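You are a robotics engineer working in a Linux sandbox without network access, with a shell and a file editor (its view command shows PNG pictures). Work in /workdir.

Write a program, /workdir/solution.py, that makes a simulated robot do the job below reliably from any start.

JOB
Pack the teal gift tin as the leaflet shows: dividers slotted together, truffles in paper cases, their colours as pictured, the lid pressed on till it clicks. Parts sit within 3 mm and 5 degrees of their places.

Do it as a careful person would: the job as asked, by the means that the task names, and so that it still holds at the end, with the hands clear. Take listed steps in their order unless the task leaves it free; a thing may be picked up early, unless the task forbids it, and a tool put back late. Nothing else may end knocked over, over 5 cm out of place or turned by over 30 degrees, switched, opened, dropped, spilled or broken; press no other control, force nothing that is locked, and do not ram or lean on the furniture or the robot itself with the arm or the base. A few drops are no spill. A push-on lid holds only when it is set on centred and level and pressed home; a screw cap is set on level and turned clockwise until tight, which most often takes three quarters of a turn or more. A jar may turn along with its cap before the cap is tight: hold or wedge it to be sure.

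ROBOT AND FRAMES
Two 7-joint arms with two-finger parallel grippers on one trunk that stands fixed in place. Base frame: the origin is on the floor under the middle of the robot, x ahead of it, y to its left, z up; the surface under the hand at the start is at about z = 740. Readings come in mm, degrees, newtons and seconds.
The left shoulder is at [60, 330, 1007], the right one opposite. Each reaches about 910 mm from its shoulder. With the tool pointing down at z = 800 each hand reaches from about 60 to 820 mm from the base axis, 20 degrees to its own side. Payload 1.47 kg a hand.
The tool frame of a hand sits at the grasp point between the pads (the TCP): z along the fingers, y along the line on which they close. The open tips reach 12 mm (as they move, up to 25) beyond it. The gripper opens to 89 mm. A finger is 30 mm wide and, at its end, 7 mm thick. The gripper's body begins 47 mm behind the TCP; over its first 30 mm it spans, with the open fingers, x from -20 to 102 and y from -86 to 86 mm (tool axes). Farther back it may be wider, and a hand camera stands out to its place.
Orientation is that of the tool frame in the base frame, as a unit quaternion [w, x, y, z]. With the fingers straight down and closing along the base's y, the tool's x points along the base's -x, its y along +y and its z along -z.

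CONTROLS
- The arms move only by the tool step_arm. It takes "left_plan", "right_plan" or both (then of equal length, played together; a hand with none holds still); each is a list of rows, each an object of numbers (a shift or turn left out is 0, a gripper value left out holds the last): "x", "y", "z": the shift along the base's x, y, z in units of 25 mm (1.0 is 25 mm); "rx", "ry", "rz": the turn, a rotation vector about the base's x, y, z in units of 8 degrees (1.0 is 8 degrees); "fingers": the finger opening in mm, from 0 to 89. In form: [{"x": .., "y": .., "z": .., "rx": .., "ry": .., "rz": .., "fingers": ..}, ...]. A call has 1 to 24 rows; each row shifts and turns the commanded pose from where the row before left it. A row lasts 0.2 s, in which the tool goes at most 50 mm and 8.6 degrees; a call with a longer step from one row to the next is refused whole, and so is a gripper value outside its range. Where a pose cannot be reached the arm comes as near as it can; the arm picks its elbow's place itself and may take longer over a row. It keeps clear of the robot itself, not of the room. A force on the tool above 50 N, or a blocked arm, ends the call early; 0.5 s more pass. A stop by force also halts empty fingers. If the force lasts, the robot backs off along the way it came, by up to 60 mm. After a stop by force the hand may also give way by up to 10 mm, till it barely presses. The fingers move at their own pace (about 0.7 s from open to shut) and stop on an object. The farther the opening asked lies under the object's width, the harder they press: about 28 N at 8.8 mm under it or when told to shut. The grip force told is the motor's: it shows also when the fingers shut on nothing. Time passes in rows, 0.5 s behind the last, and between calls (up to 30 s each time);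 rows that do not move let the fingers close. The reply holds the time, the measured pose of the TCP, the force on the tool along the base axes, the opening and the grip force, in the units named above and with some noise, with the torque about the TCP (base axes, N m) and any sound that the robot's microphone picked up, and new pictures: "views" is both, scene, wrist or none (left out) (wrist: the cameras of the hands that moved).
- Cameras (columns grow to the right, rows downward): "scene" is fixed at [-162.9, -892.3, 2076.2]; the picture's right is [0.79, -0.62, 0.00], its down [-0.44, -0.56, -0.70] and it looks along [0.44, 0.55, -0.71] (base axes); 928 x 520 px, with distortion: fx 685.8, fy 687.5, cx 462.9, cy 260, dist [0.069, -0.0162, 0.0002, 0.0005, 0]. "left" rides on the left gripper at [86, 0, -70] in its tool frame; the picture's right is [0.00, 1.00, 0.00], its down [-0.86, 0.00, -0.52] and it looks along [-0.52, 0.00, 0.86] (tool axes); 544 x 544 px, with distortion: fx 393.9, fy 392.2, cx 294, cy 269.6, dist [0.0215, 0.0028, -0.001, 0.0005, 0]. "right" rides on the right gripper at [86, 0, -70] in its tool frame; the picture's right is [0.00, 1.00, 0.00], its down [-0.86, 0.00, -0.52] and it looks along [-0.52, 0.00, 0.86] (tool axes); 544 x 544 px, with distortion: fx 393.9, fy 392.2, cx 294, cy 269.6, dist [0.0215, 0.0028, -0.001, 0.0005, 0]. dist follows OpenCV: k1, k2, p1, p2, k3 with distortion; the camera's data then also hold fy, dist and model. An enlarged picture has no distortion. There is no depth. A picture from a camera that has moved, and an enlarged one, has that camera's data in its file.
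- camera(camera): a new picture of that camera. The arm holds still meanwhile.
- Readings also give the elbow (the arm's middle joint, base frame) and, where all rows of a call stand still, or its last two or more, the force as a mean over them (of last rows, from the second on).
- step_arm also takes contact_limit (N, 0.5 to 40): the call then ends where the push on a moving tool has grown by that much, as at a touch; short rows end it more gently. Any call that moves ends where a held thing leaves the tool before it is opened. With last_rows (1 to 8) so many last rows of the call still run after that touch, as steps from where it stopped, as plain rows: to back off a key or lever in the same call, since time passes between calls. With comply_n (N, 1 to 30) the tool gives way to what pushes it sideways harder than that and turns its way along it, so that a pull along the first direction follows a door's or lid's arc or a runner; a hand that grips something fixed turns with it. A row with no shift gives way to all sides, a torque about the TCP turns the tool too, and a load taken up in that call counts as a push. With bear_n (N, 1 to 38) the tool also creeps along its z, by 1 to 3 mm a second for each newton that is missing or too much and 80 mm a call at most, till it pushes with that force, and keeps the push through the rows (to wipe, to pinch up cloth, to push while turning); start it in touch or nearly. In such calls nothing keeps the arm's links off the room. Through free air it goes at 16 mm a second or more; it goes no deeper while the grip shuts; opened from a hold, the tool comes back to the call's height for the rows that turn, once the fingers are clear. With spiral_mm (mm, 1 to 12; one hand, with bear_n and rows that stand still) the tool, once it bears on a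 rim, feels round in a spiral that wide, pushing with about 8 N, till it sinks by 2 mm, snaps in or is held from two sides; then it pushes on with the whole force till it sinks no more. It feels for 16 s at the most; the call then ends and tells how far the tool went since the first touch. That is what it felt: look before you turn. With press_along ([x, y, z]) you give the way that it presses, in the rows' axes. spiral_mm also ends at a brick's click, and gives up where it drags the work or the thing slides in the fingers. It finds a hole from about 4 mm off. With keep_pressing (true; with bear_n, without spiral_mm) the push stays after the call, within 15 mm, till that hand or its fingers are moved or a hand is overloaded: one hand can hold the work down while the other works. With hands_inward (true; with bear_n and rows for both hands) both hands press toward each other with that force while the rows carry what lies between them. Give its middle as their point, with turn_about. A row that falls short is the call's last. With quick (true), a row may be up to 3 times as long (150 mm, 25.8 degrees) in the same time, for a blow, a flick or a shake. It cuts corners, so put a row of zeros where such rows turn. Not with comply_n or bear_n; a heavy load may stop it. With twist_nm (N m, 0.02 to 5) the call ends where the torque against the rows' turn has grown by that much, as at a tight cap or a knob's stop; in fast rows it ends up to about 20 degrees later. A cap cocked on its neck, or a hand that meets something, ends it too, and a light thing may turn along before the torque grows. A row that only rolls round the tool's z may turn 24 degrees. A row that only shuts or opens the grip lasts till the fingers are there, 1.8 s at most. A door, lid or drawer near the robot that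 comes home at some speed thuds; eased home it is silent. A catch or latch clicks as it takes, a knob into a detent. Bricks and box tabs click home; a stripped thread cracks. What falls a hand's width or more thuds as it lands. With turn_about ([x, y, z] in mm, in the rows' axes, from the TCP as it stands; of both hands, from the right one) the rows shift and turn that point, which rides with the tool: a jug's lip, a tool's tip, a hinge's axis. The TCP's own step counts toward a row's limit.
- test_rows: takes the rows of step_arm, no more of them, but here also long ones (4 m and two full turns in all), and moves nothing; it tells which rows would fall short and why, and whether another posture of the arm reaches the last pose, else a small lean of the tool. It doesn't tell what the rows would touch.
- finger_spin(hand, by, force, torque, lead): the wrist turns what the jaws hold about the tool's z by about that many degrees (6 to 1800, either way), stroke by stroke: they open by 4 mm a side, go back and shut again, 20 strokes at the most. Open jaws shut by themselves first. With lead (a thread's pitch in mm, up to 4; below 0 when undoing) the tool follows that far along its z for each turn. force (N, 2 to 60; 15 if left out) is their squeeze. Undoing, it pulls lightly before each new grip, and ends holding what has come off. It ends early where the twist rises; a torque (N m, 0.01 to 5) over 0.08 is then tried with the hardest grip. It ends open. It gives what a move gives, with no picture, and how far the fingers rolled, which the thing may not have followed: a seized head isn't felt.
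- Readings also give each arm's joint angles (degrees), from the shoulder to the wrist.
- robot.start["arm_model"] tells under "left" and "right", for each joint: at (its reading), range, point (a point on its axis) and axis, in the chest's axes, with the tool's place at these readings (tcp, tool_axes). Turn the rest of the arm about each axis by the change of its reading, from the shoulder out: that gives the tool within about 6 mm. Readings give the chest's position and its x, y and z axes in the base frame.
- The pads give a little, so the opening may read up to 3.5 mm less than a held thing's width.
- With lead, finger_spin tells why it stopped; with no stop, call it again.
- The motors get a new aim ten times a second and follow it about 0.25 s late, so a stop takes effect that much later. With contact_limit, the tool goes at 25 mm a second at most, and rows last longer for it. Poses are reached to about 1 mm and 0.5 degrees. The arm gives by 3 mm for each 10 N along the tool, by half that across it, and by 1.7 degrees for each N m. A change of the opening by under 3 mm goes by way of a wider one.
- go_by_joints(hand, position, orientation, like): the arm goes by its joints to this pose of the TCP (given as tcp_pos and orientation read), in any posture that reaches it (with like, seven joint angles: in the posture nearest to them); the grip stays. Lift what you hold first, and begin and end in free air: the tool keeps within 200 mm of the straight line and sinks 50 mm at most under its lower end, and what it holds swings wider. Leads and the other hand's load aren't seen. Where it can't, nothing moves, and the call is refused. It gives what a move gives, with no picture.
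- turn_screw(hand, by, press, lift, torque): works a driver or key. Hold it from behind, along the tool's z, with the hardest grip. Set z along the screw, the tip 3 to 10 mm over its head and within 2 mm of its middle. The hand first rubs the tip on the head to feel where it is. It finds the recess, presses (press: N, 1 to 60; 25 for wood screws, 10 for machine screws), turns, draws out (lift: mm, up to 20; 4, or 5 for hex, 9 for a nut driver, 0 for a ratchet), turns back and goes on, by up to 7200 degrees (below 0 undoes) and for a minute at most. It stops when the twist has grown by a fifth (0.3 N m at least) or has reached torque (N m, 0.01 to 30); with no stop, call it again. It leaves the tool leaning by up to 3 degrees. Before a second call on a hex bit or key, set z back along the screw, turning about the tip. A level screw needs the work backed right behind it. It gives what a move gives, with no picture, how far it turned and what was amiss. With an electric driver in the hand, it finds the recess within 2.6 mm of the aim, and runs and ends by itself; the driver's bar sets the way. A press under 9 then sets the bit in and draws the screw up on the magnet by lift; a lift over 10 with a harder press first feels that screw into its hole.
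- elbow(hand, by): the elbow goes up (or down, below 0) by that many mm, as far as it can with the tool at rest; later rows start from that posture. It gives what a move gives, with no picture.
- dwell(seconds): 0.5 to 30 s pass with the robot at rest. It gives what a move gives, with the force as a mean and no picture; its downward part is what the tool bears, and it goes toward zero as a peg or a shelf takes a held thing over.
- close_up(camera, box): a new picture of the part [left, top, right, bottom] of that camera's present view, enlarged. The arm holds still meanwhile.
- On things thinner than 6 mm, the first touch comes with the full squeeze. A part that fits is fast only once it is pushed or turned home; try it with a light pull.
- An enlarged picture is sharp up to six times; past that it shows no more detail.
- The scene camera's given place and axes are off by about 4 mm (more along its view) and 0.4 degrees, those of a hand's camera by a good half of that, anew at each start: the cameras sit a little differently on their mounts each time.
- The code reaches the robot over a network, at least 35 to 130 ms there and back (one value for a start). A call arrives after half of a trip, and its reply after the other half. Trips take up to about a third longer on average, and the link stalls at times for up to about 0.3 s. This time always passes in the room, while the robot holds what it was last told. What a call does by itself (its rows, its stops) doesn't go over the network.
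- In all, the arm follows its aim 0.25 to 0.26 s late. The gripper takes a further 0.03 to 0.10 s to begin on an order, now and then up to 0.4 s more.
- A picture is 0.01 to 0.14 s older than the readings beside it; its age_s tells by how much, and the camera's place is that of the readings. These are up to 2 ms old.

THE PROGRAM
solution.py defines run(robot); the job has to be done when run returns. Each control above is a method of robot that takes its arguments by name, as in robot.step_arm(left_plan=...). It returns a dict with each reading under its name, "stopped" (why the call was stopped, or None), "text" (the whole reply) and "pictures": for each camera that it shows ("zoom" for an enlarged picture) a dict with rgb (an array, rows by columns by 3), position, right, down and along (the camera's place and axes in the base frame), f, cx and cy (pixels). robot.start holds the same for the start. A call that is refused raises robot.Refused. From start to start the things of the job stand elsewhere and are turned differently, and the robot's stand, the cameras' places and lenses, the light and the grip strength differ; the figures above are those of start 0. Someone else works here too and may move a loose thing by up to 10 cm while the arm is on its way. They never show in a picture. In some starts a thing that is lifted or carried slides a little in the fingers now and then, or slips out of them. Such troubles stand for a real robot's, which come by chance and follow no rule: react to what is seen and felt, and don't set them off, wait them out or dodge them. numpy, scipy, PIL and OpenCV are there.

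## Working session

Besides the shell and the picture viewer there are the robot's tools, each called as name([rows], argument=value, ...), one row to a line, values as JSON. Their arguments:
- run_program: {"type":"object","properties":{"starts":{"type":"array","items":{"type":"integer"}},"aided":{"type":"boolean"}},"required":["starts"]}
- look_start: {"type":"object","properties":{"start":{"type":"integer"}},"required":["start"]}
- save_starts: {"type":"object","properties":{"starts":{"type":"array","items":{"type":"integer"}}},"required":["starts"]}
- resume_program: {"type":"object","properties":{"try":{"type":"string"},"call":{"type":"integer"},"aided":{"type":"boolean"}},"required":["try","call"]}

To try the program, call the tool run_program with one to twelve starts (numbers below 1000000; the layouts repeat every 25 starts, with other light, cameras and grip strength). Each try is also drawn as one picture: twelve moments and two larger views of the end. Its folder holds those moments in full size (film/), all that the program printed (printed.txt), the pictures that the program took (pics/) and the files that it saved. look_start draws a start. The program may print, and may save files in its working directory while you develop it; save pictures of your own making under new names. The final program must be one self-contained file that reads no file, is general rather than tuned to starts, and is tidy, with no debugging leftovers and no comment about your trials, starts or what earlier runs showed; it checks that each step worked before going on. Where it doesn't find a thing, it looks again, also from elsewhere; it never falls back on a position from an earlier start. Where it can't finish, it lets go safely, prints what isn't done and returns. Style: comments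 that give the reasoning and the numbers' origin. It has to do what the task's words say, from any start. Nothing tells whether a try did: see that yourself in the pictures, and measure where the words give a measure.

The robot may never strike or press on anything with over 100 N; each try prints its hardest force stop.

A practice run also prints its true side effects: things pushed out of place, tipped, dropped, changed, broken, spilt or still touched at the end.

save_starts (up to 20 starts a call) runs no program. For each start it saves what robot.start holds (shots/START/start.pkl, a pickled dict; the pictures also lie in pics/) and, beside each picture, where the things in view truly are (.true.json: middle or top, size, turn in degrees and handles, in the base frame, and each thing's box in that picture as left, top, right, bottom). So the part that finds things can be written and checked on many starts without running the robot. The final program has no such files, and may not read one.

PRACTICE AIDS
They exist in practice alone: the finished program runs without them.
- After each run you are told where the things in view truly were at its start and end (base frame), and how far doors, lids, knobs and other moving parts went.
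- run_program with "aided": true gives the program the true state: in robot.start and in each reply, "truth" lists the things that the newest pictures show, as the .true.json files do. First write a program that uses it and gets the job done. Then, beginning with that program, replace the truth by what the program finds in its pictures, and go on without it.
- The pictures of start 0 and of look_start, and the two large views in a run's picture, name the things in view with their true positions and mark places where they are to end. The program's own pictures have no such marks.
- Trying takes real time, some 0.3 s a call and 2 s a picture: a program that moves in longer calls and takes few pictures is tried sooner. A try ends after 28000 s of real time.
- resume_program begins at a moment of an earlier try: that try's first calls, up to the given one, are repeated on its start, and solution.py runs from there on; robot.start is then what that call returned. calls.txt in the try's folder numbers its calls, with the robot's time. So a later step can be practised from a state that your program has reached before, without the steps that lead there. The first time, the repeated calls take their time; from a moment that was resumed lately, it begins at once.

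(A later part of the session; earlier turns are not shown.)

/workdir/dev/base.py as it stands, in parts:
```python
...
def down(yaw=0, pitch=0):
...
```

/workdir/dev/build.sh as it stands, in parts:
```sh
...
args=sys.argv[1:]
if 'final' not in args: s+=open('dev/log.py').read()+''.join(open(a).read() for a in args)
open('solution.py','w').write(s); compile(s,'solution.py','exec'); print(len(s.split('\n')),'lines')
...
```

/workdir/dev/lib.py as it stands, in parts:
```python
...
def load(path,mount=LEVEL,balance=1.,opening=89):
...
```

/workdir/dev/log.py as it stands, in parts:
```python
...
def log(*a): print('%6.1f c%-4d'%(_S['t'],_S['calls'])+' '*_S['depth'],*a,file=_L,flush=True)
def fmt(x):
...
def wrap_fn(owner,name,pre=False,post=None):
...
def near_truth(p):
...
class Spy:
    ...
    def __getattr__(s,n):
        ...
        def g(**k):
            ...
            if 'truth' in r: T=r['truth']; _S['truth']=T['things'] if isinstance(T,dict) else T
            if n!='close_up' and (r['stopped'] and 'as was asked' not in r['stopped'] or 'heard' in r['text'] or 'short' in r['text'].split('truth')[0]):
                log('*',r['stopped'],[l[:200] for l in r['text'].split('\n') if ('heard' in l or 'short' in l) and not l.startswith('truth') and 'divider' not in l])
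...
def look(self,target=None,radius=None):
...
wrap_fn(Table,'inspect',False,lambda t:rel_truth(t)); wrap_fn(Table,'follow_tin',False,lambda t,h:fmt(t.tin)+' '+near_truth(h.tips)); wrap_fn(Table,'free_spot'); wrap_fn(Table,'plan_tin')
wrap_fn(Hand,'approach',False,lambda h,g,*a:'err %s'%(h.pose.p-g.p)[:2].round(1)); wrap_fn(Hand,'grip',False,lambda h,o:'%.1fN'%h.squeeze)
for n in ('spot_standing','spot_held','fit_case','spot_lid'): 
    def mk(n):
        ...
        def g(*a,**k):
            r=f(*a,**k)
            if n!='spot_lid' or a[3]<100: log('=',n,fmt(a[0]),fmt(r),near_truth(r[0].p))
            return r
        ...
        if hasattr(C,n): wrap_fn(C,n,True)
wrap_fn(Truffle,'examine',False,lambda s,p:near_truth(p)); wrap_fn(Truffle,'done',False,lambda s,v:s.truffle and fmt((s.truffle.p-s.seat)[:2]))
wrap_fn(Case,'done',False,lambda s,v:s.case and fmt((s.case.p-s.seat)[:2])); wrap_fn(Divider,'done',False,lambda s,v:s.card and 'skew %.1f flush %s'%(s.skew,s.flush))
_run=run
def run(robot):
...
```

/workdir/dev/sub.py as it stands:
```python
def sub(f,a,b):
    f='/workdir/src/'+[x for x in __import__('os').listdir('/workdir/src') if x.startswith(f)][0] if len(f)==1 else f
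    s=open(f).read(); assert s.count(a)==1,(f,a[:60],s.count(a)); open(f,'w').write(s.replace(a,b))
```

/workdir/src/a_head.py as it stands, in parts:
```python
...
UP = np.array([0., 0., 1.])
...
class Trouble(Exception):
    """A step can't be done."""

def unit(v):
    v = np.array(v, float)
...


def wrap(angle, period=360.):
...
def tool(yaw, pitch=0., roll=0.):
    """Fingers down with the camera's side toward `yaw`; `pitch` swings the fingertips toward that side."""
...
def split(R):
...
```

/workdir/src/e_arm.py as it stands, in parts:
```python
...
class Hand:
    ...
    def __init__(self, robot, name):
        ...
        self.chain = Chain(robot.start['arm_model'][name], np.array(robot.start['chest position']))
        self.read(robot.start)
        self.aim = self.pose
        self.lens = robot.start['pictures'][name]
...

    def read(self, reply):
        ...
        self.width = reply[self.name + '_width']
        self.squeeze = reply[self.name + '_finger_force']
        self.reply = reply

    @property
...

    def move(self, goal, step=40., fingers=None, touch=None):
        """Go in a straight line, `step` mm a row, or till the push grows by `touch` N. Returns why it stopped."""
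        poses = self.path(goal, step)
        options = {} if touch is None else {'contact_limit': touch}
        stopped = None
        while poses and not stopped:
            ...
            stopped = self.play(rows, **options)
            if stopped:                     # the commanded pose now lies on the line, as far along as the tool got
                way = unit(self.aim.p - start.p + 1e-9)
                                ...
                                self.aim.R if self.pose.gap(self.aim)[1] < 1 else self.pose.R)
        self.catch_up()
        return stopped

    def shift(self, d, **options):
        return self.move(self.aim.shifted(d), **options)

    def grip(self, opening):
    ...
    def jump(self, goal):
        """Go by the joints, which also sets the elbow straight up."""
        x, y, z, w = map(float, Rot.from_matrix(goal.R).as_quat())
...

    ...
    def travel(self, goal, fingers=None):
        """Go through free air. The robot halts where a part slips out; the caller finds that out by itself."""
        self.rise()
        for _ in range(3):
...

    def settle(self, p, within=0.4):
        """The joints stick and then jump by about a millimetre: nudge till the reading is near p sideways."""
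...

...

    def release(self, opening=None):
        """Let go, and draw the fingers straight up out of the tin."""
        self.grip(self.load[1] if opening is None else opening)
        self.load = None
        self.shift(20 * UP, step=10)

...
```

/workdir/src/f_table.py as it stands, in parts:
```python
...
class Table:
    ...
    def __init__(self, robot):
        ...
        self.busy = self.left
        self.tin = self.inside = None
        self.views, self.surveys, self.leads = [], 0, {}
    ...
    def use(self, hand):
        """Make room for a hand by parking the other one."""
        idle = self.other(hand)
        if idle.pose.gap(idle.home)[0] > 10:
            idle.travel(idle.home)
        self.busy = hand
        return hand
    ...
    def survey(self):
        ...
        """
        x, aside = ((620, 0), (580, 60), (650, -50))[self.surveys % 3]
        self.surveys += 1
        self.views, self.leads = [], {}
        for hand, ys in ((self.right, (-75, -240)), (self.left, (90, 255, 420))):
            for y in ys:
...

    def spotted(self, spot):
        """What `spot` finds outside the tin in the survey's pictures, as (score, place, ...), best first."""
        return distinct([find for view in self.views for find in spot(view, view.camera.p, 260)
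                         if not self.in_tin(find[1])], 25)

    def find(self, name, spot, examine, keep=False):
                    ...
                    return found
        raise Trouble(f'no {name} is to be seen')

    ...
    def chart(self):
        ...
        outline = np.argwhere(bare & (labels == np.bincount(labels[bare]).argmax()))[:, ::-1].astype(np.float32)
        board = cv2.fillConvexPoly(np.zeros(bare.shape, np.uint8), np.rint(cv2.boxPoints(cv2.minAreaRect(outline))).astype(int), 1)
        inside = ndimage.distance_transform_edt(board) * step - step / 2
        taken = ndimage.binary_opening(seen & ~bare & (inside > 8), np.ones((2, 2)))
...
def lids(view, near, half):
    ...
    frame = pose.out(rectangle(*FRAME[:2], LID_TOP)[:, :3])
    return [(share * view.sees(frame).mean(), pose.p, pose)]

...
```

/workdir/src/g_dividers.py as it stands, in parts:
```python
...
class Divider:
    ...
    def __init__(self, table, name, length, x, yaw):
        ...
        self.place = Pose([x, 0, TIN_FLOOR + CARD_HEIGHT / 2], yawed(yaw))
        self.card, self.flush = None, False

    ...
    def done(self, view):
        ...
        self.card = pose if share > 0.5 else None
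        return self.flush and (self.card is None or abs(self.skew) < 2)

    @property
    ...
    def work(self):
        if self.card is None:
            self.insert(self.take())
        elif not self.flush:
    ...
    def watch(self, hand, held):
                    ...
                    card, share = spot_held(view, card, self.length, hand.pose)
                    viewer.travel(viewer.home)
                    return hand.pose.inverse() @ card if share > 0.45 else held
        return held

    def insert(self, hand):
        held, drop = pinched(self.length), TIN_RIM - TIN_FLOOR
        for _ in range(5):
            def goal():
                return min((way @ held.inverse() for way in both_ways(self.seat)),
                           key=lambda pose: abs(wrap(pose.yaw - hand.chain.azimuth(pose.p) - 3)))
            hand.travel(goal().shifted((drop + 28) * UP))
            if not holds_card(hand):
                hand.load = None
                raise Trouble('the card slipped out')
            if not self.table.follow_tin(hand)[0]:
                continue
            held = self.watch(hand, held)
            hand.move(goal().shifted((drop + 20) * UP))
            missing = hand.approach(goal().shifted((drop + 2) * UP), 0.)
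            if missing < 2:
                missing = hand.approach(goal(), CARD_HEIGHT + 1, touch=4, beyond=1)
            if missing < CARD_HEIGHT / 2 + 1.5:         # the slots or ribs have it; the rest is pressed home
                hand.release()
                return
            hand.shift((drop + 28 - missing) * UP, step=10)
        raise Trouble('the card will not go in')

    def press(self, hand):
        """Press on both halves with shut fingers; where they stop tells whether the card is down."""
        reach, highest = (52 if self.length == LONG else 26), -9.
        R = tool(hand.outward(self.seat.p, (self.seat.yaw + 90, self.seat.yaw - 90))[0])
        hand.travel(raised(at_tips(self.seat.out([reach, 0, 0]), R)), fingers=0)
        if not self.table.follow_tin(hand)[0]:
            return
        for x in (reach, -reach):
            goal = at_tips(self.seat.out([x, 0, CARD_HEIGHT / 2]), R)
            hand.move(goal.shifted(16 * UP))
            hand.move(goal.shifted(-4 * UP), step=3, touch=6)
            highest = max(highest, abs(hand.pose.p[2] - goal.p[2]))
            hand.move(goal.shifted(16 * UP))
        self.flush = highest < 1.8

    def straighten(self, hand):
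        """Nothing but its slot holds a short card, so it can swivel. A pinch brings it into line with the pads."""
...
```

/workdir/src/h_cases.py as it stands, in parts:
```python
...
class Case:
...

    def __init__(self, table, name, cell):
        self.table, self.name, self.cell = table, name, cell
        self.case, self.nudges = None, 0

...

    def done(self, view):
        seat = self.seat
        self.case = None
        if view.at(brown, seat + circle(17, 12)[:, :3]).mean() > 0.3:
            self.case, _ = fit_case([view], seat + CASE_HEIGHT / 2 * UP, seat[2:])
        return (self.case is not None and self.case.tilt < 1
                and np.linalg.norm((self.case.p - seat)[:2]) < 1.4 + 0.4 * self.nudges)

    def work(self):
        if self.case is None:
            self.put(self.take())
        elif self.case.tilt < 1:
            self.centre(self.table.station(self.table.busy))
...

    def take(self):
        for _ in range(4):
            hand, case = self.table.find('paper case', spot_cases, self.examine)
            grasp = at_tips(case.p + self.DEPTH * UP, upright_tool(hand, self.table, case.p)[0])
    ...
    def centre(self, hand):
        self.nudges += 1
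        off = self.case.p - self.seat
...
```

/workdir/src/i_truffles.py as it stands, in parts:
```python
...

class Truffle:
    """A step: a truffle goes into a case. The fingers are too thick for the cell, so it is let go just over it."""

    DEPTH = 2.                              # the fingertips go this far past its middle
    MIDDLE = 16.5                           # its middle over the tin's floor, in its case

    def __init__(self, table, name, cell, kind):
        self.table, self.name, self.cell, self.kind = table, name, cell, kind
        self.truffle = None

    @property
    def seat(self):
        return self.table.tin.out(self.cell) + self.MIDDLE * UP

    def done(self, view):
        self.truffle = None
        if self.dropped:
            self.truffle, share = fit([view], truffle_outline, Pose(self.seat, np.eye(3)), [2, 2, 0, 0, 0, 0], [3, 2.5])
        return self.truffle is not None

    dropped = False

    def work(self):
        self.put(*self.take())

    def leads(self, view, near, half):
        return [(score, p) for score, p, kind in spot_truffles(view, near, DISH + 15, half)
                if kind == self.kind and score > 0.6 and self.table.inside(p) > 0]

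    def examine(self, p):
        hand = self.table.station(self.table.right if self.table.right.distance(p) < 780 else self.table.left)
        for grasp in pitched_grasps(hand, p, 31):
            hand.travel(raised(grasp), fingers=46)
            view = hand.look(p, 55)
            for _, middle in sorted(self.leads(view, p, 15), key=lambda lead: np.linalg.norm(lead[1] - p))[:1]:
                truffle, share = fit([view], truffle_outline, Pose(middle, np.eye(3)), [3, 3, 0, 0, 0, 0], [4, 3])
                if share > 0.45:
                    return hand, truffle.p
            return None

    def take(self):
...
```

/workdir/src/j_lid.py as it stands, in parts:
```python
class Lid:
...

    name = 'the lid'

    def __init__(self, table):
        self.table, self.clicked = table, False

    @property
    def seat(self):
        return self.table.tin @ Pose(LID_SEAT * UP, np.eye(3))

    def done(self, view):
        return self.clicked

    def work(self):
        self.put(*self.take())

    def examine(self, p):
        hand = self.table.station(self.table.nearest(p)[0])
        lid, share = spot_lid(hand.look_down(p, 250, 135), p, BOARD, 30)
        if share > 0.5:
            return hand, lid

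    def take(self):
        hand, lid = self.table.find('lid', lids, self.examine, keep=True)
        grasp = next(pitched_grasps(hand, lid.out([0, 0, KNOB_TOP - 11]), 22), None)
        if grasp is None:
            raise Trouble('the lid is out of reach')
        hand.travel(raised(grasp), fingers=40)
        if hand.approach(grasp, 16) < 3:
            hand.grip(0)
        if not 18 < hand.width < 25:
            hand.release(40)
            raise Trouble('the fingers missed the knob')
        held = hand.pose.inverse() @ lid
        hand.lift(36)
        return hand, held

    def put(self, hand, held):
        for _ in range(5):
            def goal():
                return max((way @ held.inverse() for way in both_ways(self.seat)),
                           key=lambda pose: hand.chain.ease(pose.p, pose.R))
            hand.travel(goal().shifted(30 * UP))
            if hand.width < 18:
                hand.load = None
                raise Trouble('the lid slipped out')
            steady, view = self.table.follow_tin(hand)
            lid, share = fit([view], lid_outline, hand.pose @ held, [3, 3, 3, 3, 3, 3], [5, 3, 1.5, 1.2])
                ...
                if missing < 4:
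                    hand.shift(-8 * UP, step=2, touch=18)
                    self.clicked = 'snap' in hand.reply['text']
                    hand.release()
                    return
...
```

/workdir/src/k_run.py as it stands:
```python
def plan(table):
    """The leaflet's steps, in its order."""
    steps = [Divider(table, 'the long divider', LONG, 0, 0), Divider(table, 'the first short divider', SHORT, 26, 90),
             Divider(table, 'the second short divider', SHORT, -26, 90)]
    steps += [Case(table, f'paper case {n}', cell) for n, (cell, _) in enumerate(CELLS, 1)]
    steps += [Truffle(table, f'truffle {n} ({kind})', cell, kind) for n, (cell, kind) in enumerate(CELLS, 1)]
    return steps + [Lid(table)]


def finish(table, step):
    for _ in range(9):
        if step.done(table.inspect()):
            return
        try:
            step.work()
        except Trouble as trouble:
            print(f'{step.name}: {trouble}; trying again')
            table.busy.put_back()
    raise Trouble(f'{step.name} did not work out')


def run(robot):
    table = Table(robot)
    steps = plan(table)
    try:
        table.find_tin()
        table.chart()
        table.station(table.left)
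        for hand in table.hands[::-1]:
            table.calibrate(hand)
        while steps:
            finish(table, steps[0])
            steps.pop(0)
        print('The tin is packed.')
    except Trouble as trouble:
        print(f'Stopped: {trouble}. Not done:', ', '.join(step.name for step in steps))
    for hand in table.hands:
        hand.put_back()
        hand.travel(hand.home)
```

```bash
cd /workdir && grep -c "left the tool" runs/*/log.txt | grep -v ":0"; grep -h -B1 -A1 "left the tool" runs/021*/log.txt | cut -c1-150 | head -30; grep -h "heard" runs/018*/log.txt | cut -c1-200 | head
```

```text
runs/013_start4/log.txt:1
runs/019_start13/log.txt:2
runs/019_start9/log.txt:3
runs/021_start13/log.txt:3
runs/021_start4/log.txt:1
runs/021_start9/log.txt:2
 185.8 c158  = grip right 28.50 -> 29.20 3.9N
 187.2 c159  * stopped in row 4 (right hand): the held thing left the tool; the commanded pose is now the measured one []
 189.7 c161  = grip right 35 -> 34.90 0.1N
--
 312.0 c268  = grip right 28.50 -> 31.70 8.0N
 313.9 c269  * stopped in row 5 (right hand): the held thing left the tool; the commanded pose is now the measured one []
 316.1 c271  = grip right 35 -> 35.30 0.0N
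--
 405.8 c348  = grip right 28.50 -> 46.10 17.1N
 407.4 c349  * stopped in row 5 (right hand): the held thing left the tool; the commanded pose is now the measured one []
 409.4 c351  = grip right 46 -> 46.30 0.0N
--
 382.2 c339  = grip right 28.50 -> 31.00 7.4N
 383.4 c340  * stopped in row 3 (right hand): the held thing left the tool; the commanded pose is now the measured one []
 385.2 c342  = grip right 35 -> 35.10 0.1N
--
 203.3 c178  = grip right 28.50 -> 32.00 7.8N
 204.6 c179  * stopped in row 4 (right hand): the held thing left the tool; the commanded pose is now the measured one []
 207.2 c181  = grip right 38 -> 37.50 0.1N
--
 739.2 c658  = grip right 28.50 -> 30.80 4.7N
 740.5 c659  * stopped in row 4 (right hand): the held thing left the tool; the commanded pose is now the measured one []
 742.7 c661  = grip right 38 -> 37.90 0.0N
 828.9 c607   * None ['heard: snap']
1108.0 c875   * None ['heard: snap']
 774.0 c582   * None ['heard: snap']
```

```bash
cd /workdir
cat > /tmp/e.py <<'E'
exec(open('dev/sub.py').read())
sub('e',"""        self.read(robot.start)
""","""        self.clicks = 0
        self.read(robot.start)
""")
sub('e',"""        self.squeeze = reply[self.name + '_finger_force']
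        self.reply = reply
""","""        self.joints = reply[self.name + '_joint angles']
        self.clicks += 'heard: snap' in reply.get('text', '')
        self.reply = reply
""")
sub('e','''    def move(self, goal, step=40., fingers=None, touch=None):
        """Go in a straight line, `step` mm a row, or till the push grows by `touch` N. Returns why it stopped."""
        poses = self.path(goal, step)
        options = {} if touch is None else {'contact_limit': touch}
''','''    def move(self, goal, step=40., fingers=None, touch=None, give=None):
        """Go in a straight line, `step` mm a row, or till the push grows by `touch` N. Returns why it stopped.

        With `give` the hand yields to a sideways push of that many N.
        """
        poses = self.path(goal, step)
        options = {name: value for name, value in (('contact_limit', touch), ('comply_n', give)) if value}
''')
sub('e','''            if stopped:                     # the commanded''','''            if give or stopped and 'left the tool' in stopped:
                self.aim = self.pose
            elif stopped:                   # the commanded''')
sub('e','''        self.catch_up()
        return stopped
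''','''        self.catch_up()
        if stopped and 'left the tool' in stopped and self.load is not None:
            self.load = None
            raise Slip('it slipped out of the fingers')
        return stopped
''')
sub('e','''        """Go through free air. The robot halts where a part slips out; the caller finds that out by itself."""
''','''        """Go through free air."""
''')
sub('e','''    def settle(''','''    def park(self):
        """Straight moves let the elbow wander; going by the joints sets it up again."""
        if self.pose.gap(self.home)[0] > 10:
            self.travel(self.home)
        if abs(self.joints[2]) > 15:
            self.jump(self.home)

    def settle(''')
sub('e','''        """Go by the joints, which also sets the elbow straight up."""''','''        """Go by the joints, to the posture with the elbow straight up."""''')
sub('a','''def unit(v)''','''class Slip(Trouble):
    """A part has fallen out of the fingers."""


def unit(v)''')
sub('f','''        idle = self.other(hand)
        if idle.pose.gap(idle.home)[0] > 10:
            idle.travel(idle.home)
''','''        self.other(hand).park()
''')
sub('f',"self.tin = self.inside = None","self.tin = self.inside = self.bounds = None")
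sub('f',"x, aside = ((620, 0), (580, 60), (650, -50))","x, aside = ((620, 0), (540, -60), (650, 25))")
sub('f',"(90, 255, 420)","(90, 255, 400)")
sub('f','''                         if not self.in_tin(find[1])], 25)''','''                         if not self.in_tin(find[1]) and self.within_bounds(find[1])], 25)''')
sub('f','''    def spotted(self, spot):''','''    def within_bounds(self, p):
        return np.all((self.bounds[0] < p[:2]) & (p[:2] < self.bounds[1]))

    def spotted(self, spot):''')
sub('f','''        board = cv2.fillConvexPoly(np.zeros(bare.shape, np.uint8), np.rint(cv2.boxPoints(cv2.minAreaRect(outline))).astype(int), 1)
''','''        corners = cv2.boxPoints(cv2.minAreaRect(outline))
        board = cv2.fillConvexPoly(np.zeros(bare.shape, np.uint8), np.rint(corners).astype(int), 1)
        # The counter is free in front of the board and to its right. The leaflet stands just behind it, and a wall
        # 180 mm to its left, from which the hand has to keep 130 mm.
        self.bounds = points[0, 0, :2] + step * np.array([corners.min(0), corners.max(0)]) + [[-230, -200], [20, 50]]
''')
sub('f','''    return [(share * view.sees(frame).mean(), pose.p, pose)]''','''    score = share * view.sees(frame).mean()
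    return [(score, pose.p, pose)] if score > 0.15 else []''')
# dividers
sub('g',"self.card, self.flush = None, False","self.card, self.inserted, self.flush, self.skew_limit = None, False, False, 2.")
sub('g','''        return self.flush and (self.card is None or abs(self.skew) < 2)
''','''        if self.flush and (self.card is None or abs(self.skew) < self.skew_limit):
            self.skew_limit = 3.5
            return True
        return False
''')
sub('g',"        if self.card is None:\n            self.insert","        if self.card is None and not self.inserted:\n            self.insert")
sub('g',"viewer.travel(viewer.home)","viewer.park()")
sub('g',"if share > 0.45 else held","if share > 0.35 else held")
s=open('src/g_dividers.py').read()
a=s.index('    def insert'); b=s.index('    def straighten')
s=s[:a]+'''    def insert(self, hand):
        """A card has half a millimetre of play at each end, so the hand gives way to the rim, ribs and slots."""
        held, drop = pinched(self.length), TIN_RIM - TIN_FLOOR
        for bias in (0, 0, 0.8, -0.8, 0, 1.5, -1.5, 0):
            def goal():
                return min((way @ held.inverse() for way in both_ways(self.seat.nudged([bias, 0, 0, 0, 0, 0]))),
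                           key=lambda pose: abs(wrap(pose.yaw - hand.chain.azimuth(pose.p) - 3)))
            hand.travel(goal().shifted((drop + 32) * UP))
            hand.check(holds_card(hand))
            if not self.table.follow_tin(hand)[0]:
                continue
            held = self.watch(hand, held)
            hand.move(goal().shifted((drop + 20) * UP))
            if hand.approach(goal().shifted((drop + 3) * UP), 0.) < 2:
                hand.shift(-(drop + 3) * UP, step=3, touch=7, give=1)
            missing = hand.pose.p[2] - goal().p[2]
            if missing < (19 if self.length == LONG else 15):       # ribs or slot have it; the rest is pressed home
                hand.release()
                self.inserted = True
                return
            hand.shift((drop + 10 - missing) * UP, step=5)
        raise Trouble('the card will not go in')

    def press(self, hand):
        """Press on both halves with shut fingers; where they stop tells whether the card is down."""
        reach, stops = (52 if self.length == LONG else 26), []
        R = tool(hand.outward(self.seat.p, (self.seat.yaw + 90, self.seat.yaw - 90))[0])
        hand.travel(raised(at_tips(self.seat.out([reach, 0, 0]), R)), fingers=0)
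        if not self.table.follow_tin(hand)[0]:
            return
        for x in (reach, -reach):
            goal = at_tips(self.seat.out([x, 0, CARD_HEIGHT / 2]), R)
            hand.move(goal.shifted(28 * UP))
            hand.move(goal.shifted(-4 * UP), step=3, touch=7)
            stops.append(hand.pose.p[2] - goal.p[2])
            hand.shift((28 - stops[-1]) * UP)
        self.inserted, self.flush = max(stops) > -2.5, np.abs(stops).max() < 1.8

'''+s[b:]
open('src/g_dividers.py','w').write(s)
sub('e','''    def release(self''','''    def check(self, holding):
        if not holding:
            self.load = None
            raise Slip('it is no longer in the fingers')

    def release(self''')
sub('e','''        self.grip(self.load[1] if opening is None else opening)
        self.load = None
''','''        opening, self.load = self.load[1] if opening is None else opening, None
        self.grip(opening)
''')
# cases
sub('h',"self.case, self.nudges = None, 0","self.case, self.limit, self.filled = None, 1.4, False")
s=open('src/h_cases.py').read()
a=s.index('    def done'); b=s.index('    def work')
s=s[:a]+'''    def done(self, view):
        if self.filled:
            return True
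        seat, self.case = self.seat, None
        if view.at(brown, seat + circle(17, 12)[:, :3]).mean() > 0.3:
            self.case, _ = fit_case([view], seat + CASE_HEIGHT / 2 * UP, seat[2:])
        if self.case is not None and self.case.tilt < 1 and np.linalg.norm((self.case.p - seat)[:2]) < self.limit:
            self.limit = max(self.limit, 2.1)
            return True
        return False

'''+s[b:]
open('src/h_cases.py','w').write(s)
sub('h',"self.nudges += 1","self.limit += 0.3")
# truffles
s=open('src/i_truffles.py').read()
a=s.index('class Truffle')
s=s[:a]+'''class Truffle:
    """A step: a truffle goes into a case. The fingers are too thick for the cell, so it is let go just over it."""

    # The fingertips stop this far short of its middle. From 4 mm it is squeezed out; and past the middle the tips
    # flick it aside as it drops between them.
    SHORT_OF = 1.5
    MIDDLE = 16.5                           # its middle over the tin's floor, in its case

    def __init__(self, table, name, case, kind):
        self.table, self.name, self.case, self.kind = table, name, case, kind

    @property
    def seat(self):
        return self.case.seat + self.MIDDLE * UP

    def done(self, view):
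        return self.case.filled

    def work(self):
        self.put(*self.take())

    def leads(self, view, near, half):
        return [(score, p) for score, p, kind in spot_truffles(view, near, DISH + 15, half)
                if kind == self.kind and score > 0.6 and self.table.inside(p) > 0]

    def examine(self, p):
        hand = self.table.station(self.table.right if self.table.right.distance(p) < 780 else self.table.left)
        for grasp in pitched_grasps(hand, p, 31):
            hand.travel(raised(grasp), fingers=46)
            view = hand.look(p, 55)
            for _, middle in sorted(self.leads(view, p, 15), key=lambda lead: np.linalg.norm(lead[1] - p))[:1]:
                truffle, share = fit([view], truffle_outline, Pose(middle, np.eye(3)), [3, 3, 0, 0, 0, 0], [4, 3])
                if share > 0.45:
                    return hand, truffle.p
            return None

    def take(self):
        hand, p = self.table.find(self.kind + ' truffle', self.leads, self.examine)
        grasp = at_tips(p - self.SHORT_OF * hand.aim.R[:, 2], hand.aim.R, 31)
        if hand.approach(grasp, 16) < 3:
            hand.settle(grasp.p)
            hand.grip(28.)
        if not 28.8 < hand.width < 34:
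            hand.release(46)
            raise Trouble('the fingers missed the truffle')
        held = hand.pose.into(p) * [1, 0, 1]
        hand.lift(37.5)
        return hand, held

    def put(self, hand, held):
        pitch = np.linalg.norm(split(hand.aim.R)[1])
        for _ in range(4):
            def goal():
                yaw = self.table.tin.yaw + 90
                R = tool(hand.outward(self.seat, (yaw, yaw + 180))[0], pitch)
                pose = Pose(self.seat - R @ held, R)
                return pose.shifted((BOARD + TIN_RIM - 6.5 + pitch / 6 - pose.out([0, 0, tip_length(31)])[2]) * UP)
            hand.travel(raised(goal()))
            hand.check(hand.width > 28.8)
            if self.table.follow_tin(hand)[0] and hand.approach(goal(), 6, touch=2) < 4:
                hand.settle(goal().p)
                hand.release()
                self.case.filled = True
                hand.look_down(self.seat, 170, 34)
                return
        raise Trouble('the truffle will not go in')
'''
open('src/i_truffles.py','w').write(s)
# lid
s=open('src/j_lid.py').read()
a=s.index('    def __init__'); b=s.index('    def take')
s=s[:a]+'''    def __init__(self, table):
        self.table, self.lid, self.clicks, self.presses = table, None, None, 0

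    @property
    def seat(self):
        return self.table.tin @ Pose(LID_SEAT * UP, np.eye(3))

    def heard(self):
        return sum(hand.clicks for hand in self.table.hands)

    def covers(self, view):
        """Whether the lid is on the tin; it is not looked for there before it has been taken up."""
        self.lid = None
        if self.clicks is not None:
            lid, share = spot_lid(view, self.seat.p, self.seat.p[2], 20)
            self.lid = lid if share > 0.5 else None
        return self.lid is not None

    def centred(self):
        return np.linalg.norm(self.lid.p - self.seat.p) < 2.5 and abs(wrap(self.lid.yaw - self.seat.yaw, 180)) < 2

    def done(self, view):
        return self.covers(view) and self.centred() and self.heard() > self.clicks

    def work(self):
        if self.lid is not None and self.centred() and self.presses < 2:
            self.press(self.table.station(self.table.busy))
        elif self.lid is not None:
            self.put(*self.take(self.table.station(self.table.busy), self.lid))
        else:
            self.put(*self.take(*self.table.find('lid', lids, self.examine, keep=True)))

    def examine(self, p):
        hand = self.table.station(self.table.nearest(p)[0])
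        lid, share = spot_lid(hand.look_down(p, 250, 135), p, BOARD, 30)
        if share > 0.5:
            return hand, lid

'''+s[b:]+'''
    def press(self, hand):
        self.presses += 1
        knob = at_tips(self.seat.out([0, 0, KNOB_TOP]), tool(hand.chain.azimuth(self.seat.p)))
        hand.travel(raised(knob), fingers=0)
        if self.table.follow_tin(hand)[0]:
            hand.move(knob.shifted(-14 * UP), step=2, touch=self.PRESS + 4 * self.presses)
            hand.shift(15 * UP)
'''
open('src/j_lid.py','w').write(s)
sub('j',"""    name = 'the lid'
""","""    name = 'the lid'
    PRESS = 28.                             # N; it clicks at about 18
""")
sub('j','''    def take(self):
        hand, lid = self.table.find('lid', lids, self.examine, keep=True)
''','''    def take(self, hand, lid):
''')
sub('j',"        hand.lift(36)\n","        self.clicks, self.presses = self.heard(), 0\n        hand.lift(36)\n")
sub('j','''            if hand.width < 18:
                hand.load = None
                raise Trouble('the lid slipped out')
''','''            hand.check(hand.width > 18)
''')
sub('j','''                    hand.shift(-8 * UP, step=2, touch=18)
                    self.clicked = 'snap' in hand.reply['text']
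''','''                    hand.shift(-14 * UP, step=2, touch=self.PRESS)
''')
open('src/k_run.py','w').write('''def plan(table):
    """The leaflet's steps, in its order."""
    dividers = [Divider(table, 'the long divider', LONG, 0, 0), Divider(table, 'the first short divider', SHORT, 26, 90),
                Divider(table, 'the second short divider', SHORT, -26, 90)]
    cases = [Case(table, f'paper case {n}', cell) for n, (cell, _) in enumerate(CELLS, 1)]
    truffles = [Truffle(table, f'truffle {n} ({kind})', case, kind)
                for n, (case, (_, kind)) in enumerate(zip(cases, CELLS), 1)]
    return dividers + cases + truffles + [Lid(table)]


def pack(table, steps, left):
    """Look into the tin, work on the first step that isn't done, and look again. `left` keeps what remains to do."""
    lid, tries = steps[-1], dict.fromkeys(steps, 0)
    while True:
        view = table.inspect()
        due = next((step for step in ([lid] if lid.covers(view) else steps) if not step.done(view)), None)
        if due is None:
            return
        left[:] = steps[steps.index(due):]
        tries[due] += 1
        if tries[due] > 8:
            raise Trouble(f'{due.name} did not work out')
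        try:
            due.work()
        except Trouble as trouble:
            print(f'{due.name}: {trouble}; trying again')
            table.busy.put_back()


def run(robot):
    table = Table(robot)
    steps = plan(table)
    left = steps[:]
    try:
        table.find_tin()
        table.chart()
        table.station(table.left)
        for hand in table.hands[::-1]:
            table.calibrate(hand)
        pack(table, steps, left)
        print('The tin is packed.')
    except Trouble as trouble:
        print(f'Stopped: {trouble}. Not done:', ', '.join(step.name for step in left))
    for hand in table.hands:
        hand.put_back()
        hand.park()
''')
sub('f','''        raise Trouble(f'no {name} is to be seen')''','''        raise Lost(f'no {name} is to be seen')''')
sub('a','''class Slip(Trouble):''','''class Lost(Trouble):
    """A part is nowhere to be seen."""


class Slip(Trouble):''')
sub('k','''        except Trouble as trouble:
            print(f'{due.name}''','''        except Trouble as trouble:
            tries[due] += 4 * isinstance(trouble, Lost)         # the table has been searched twice over by then
            print(f'{due.name}''')
# dev log
sub('dev/log.py',"lambda h,o:'%.1fN'%h.squeeze","lambda h,o:'%.1fN'%h.reply[h.name+'_finger_force']")
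s=open('dev/log.py').read()
a=s.index("wrap_fn(Truffle,'examine'"); b=s.index('_run=run')
s=s[:a]+'''wrap_fn(Truffle,'examine',False,lambda s,p:near_truth(p)); wrap_fn(Hand,'jump',False,lambda h,g:'')
def quiet(C,post):
    f=C.done
    def g(s,v):
        r=f(s,v); txt='%s %s'%(r,post(s))
        if not r or not getattr(s,'_was',False): log('= done',s.name,fmt(v),txt)
        s._was=r; return r
    C.done=g
quiet(Case,lambda s:s.case and fmt((s.case.p-s.seat)[:2])+' t%d'%s.case.tilt); quiet(Divider,lambda s:s.card and 'skew %.1f flush %s'%(s.skew,s.flush)); quiet(Truffle,lambda s:''); quiet(Lid,lambda s:s.lid and fmt(s.lid))
_mv=Hand.move
def mv(h,goal,*a,**k):
    r=_mv(h,goal,*a,**k)
    if k.get('give') or (k.get('touch') or 0)>5: log('= push',h.name,'tips',fmt(h.tips),'short by %.1f'%(h.pose.p[2]-goal.p[2]))
    return r
Hand.move=mv
'''+s[b:]
s=s.replace("if n!='spot_lid' or a[3]<100:","if (n!='spot_lid' or a[3]<100) and (_S['depth'] or n=='spot_lid'):")
s=s.replace("if n!='close_up' and (","if 'left the tool' in (r.get('stopped') or ''): log('* SLIP at',r['left_tcp_pos'],r['right_tcp_pos'])\n            if n!='close_up' and (")
open('dev/log.py','w').write(s)
E
python3 /tmp/e.py; grep -n "squeeze" src/*.py; dev/build.sh
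```

```text
src/i_truffles.py:10:    # The fingertips stop this far short of its middle. From 4 mm it is squeezed out; and past the middle the tips
1669 lines
```

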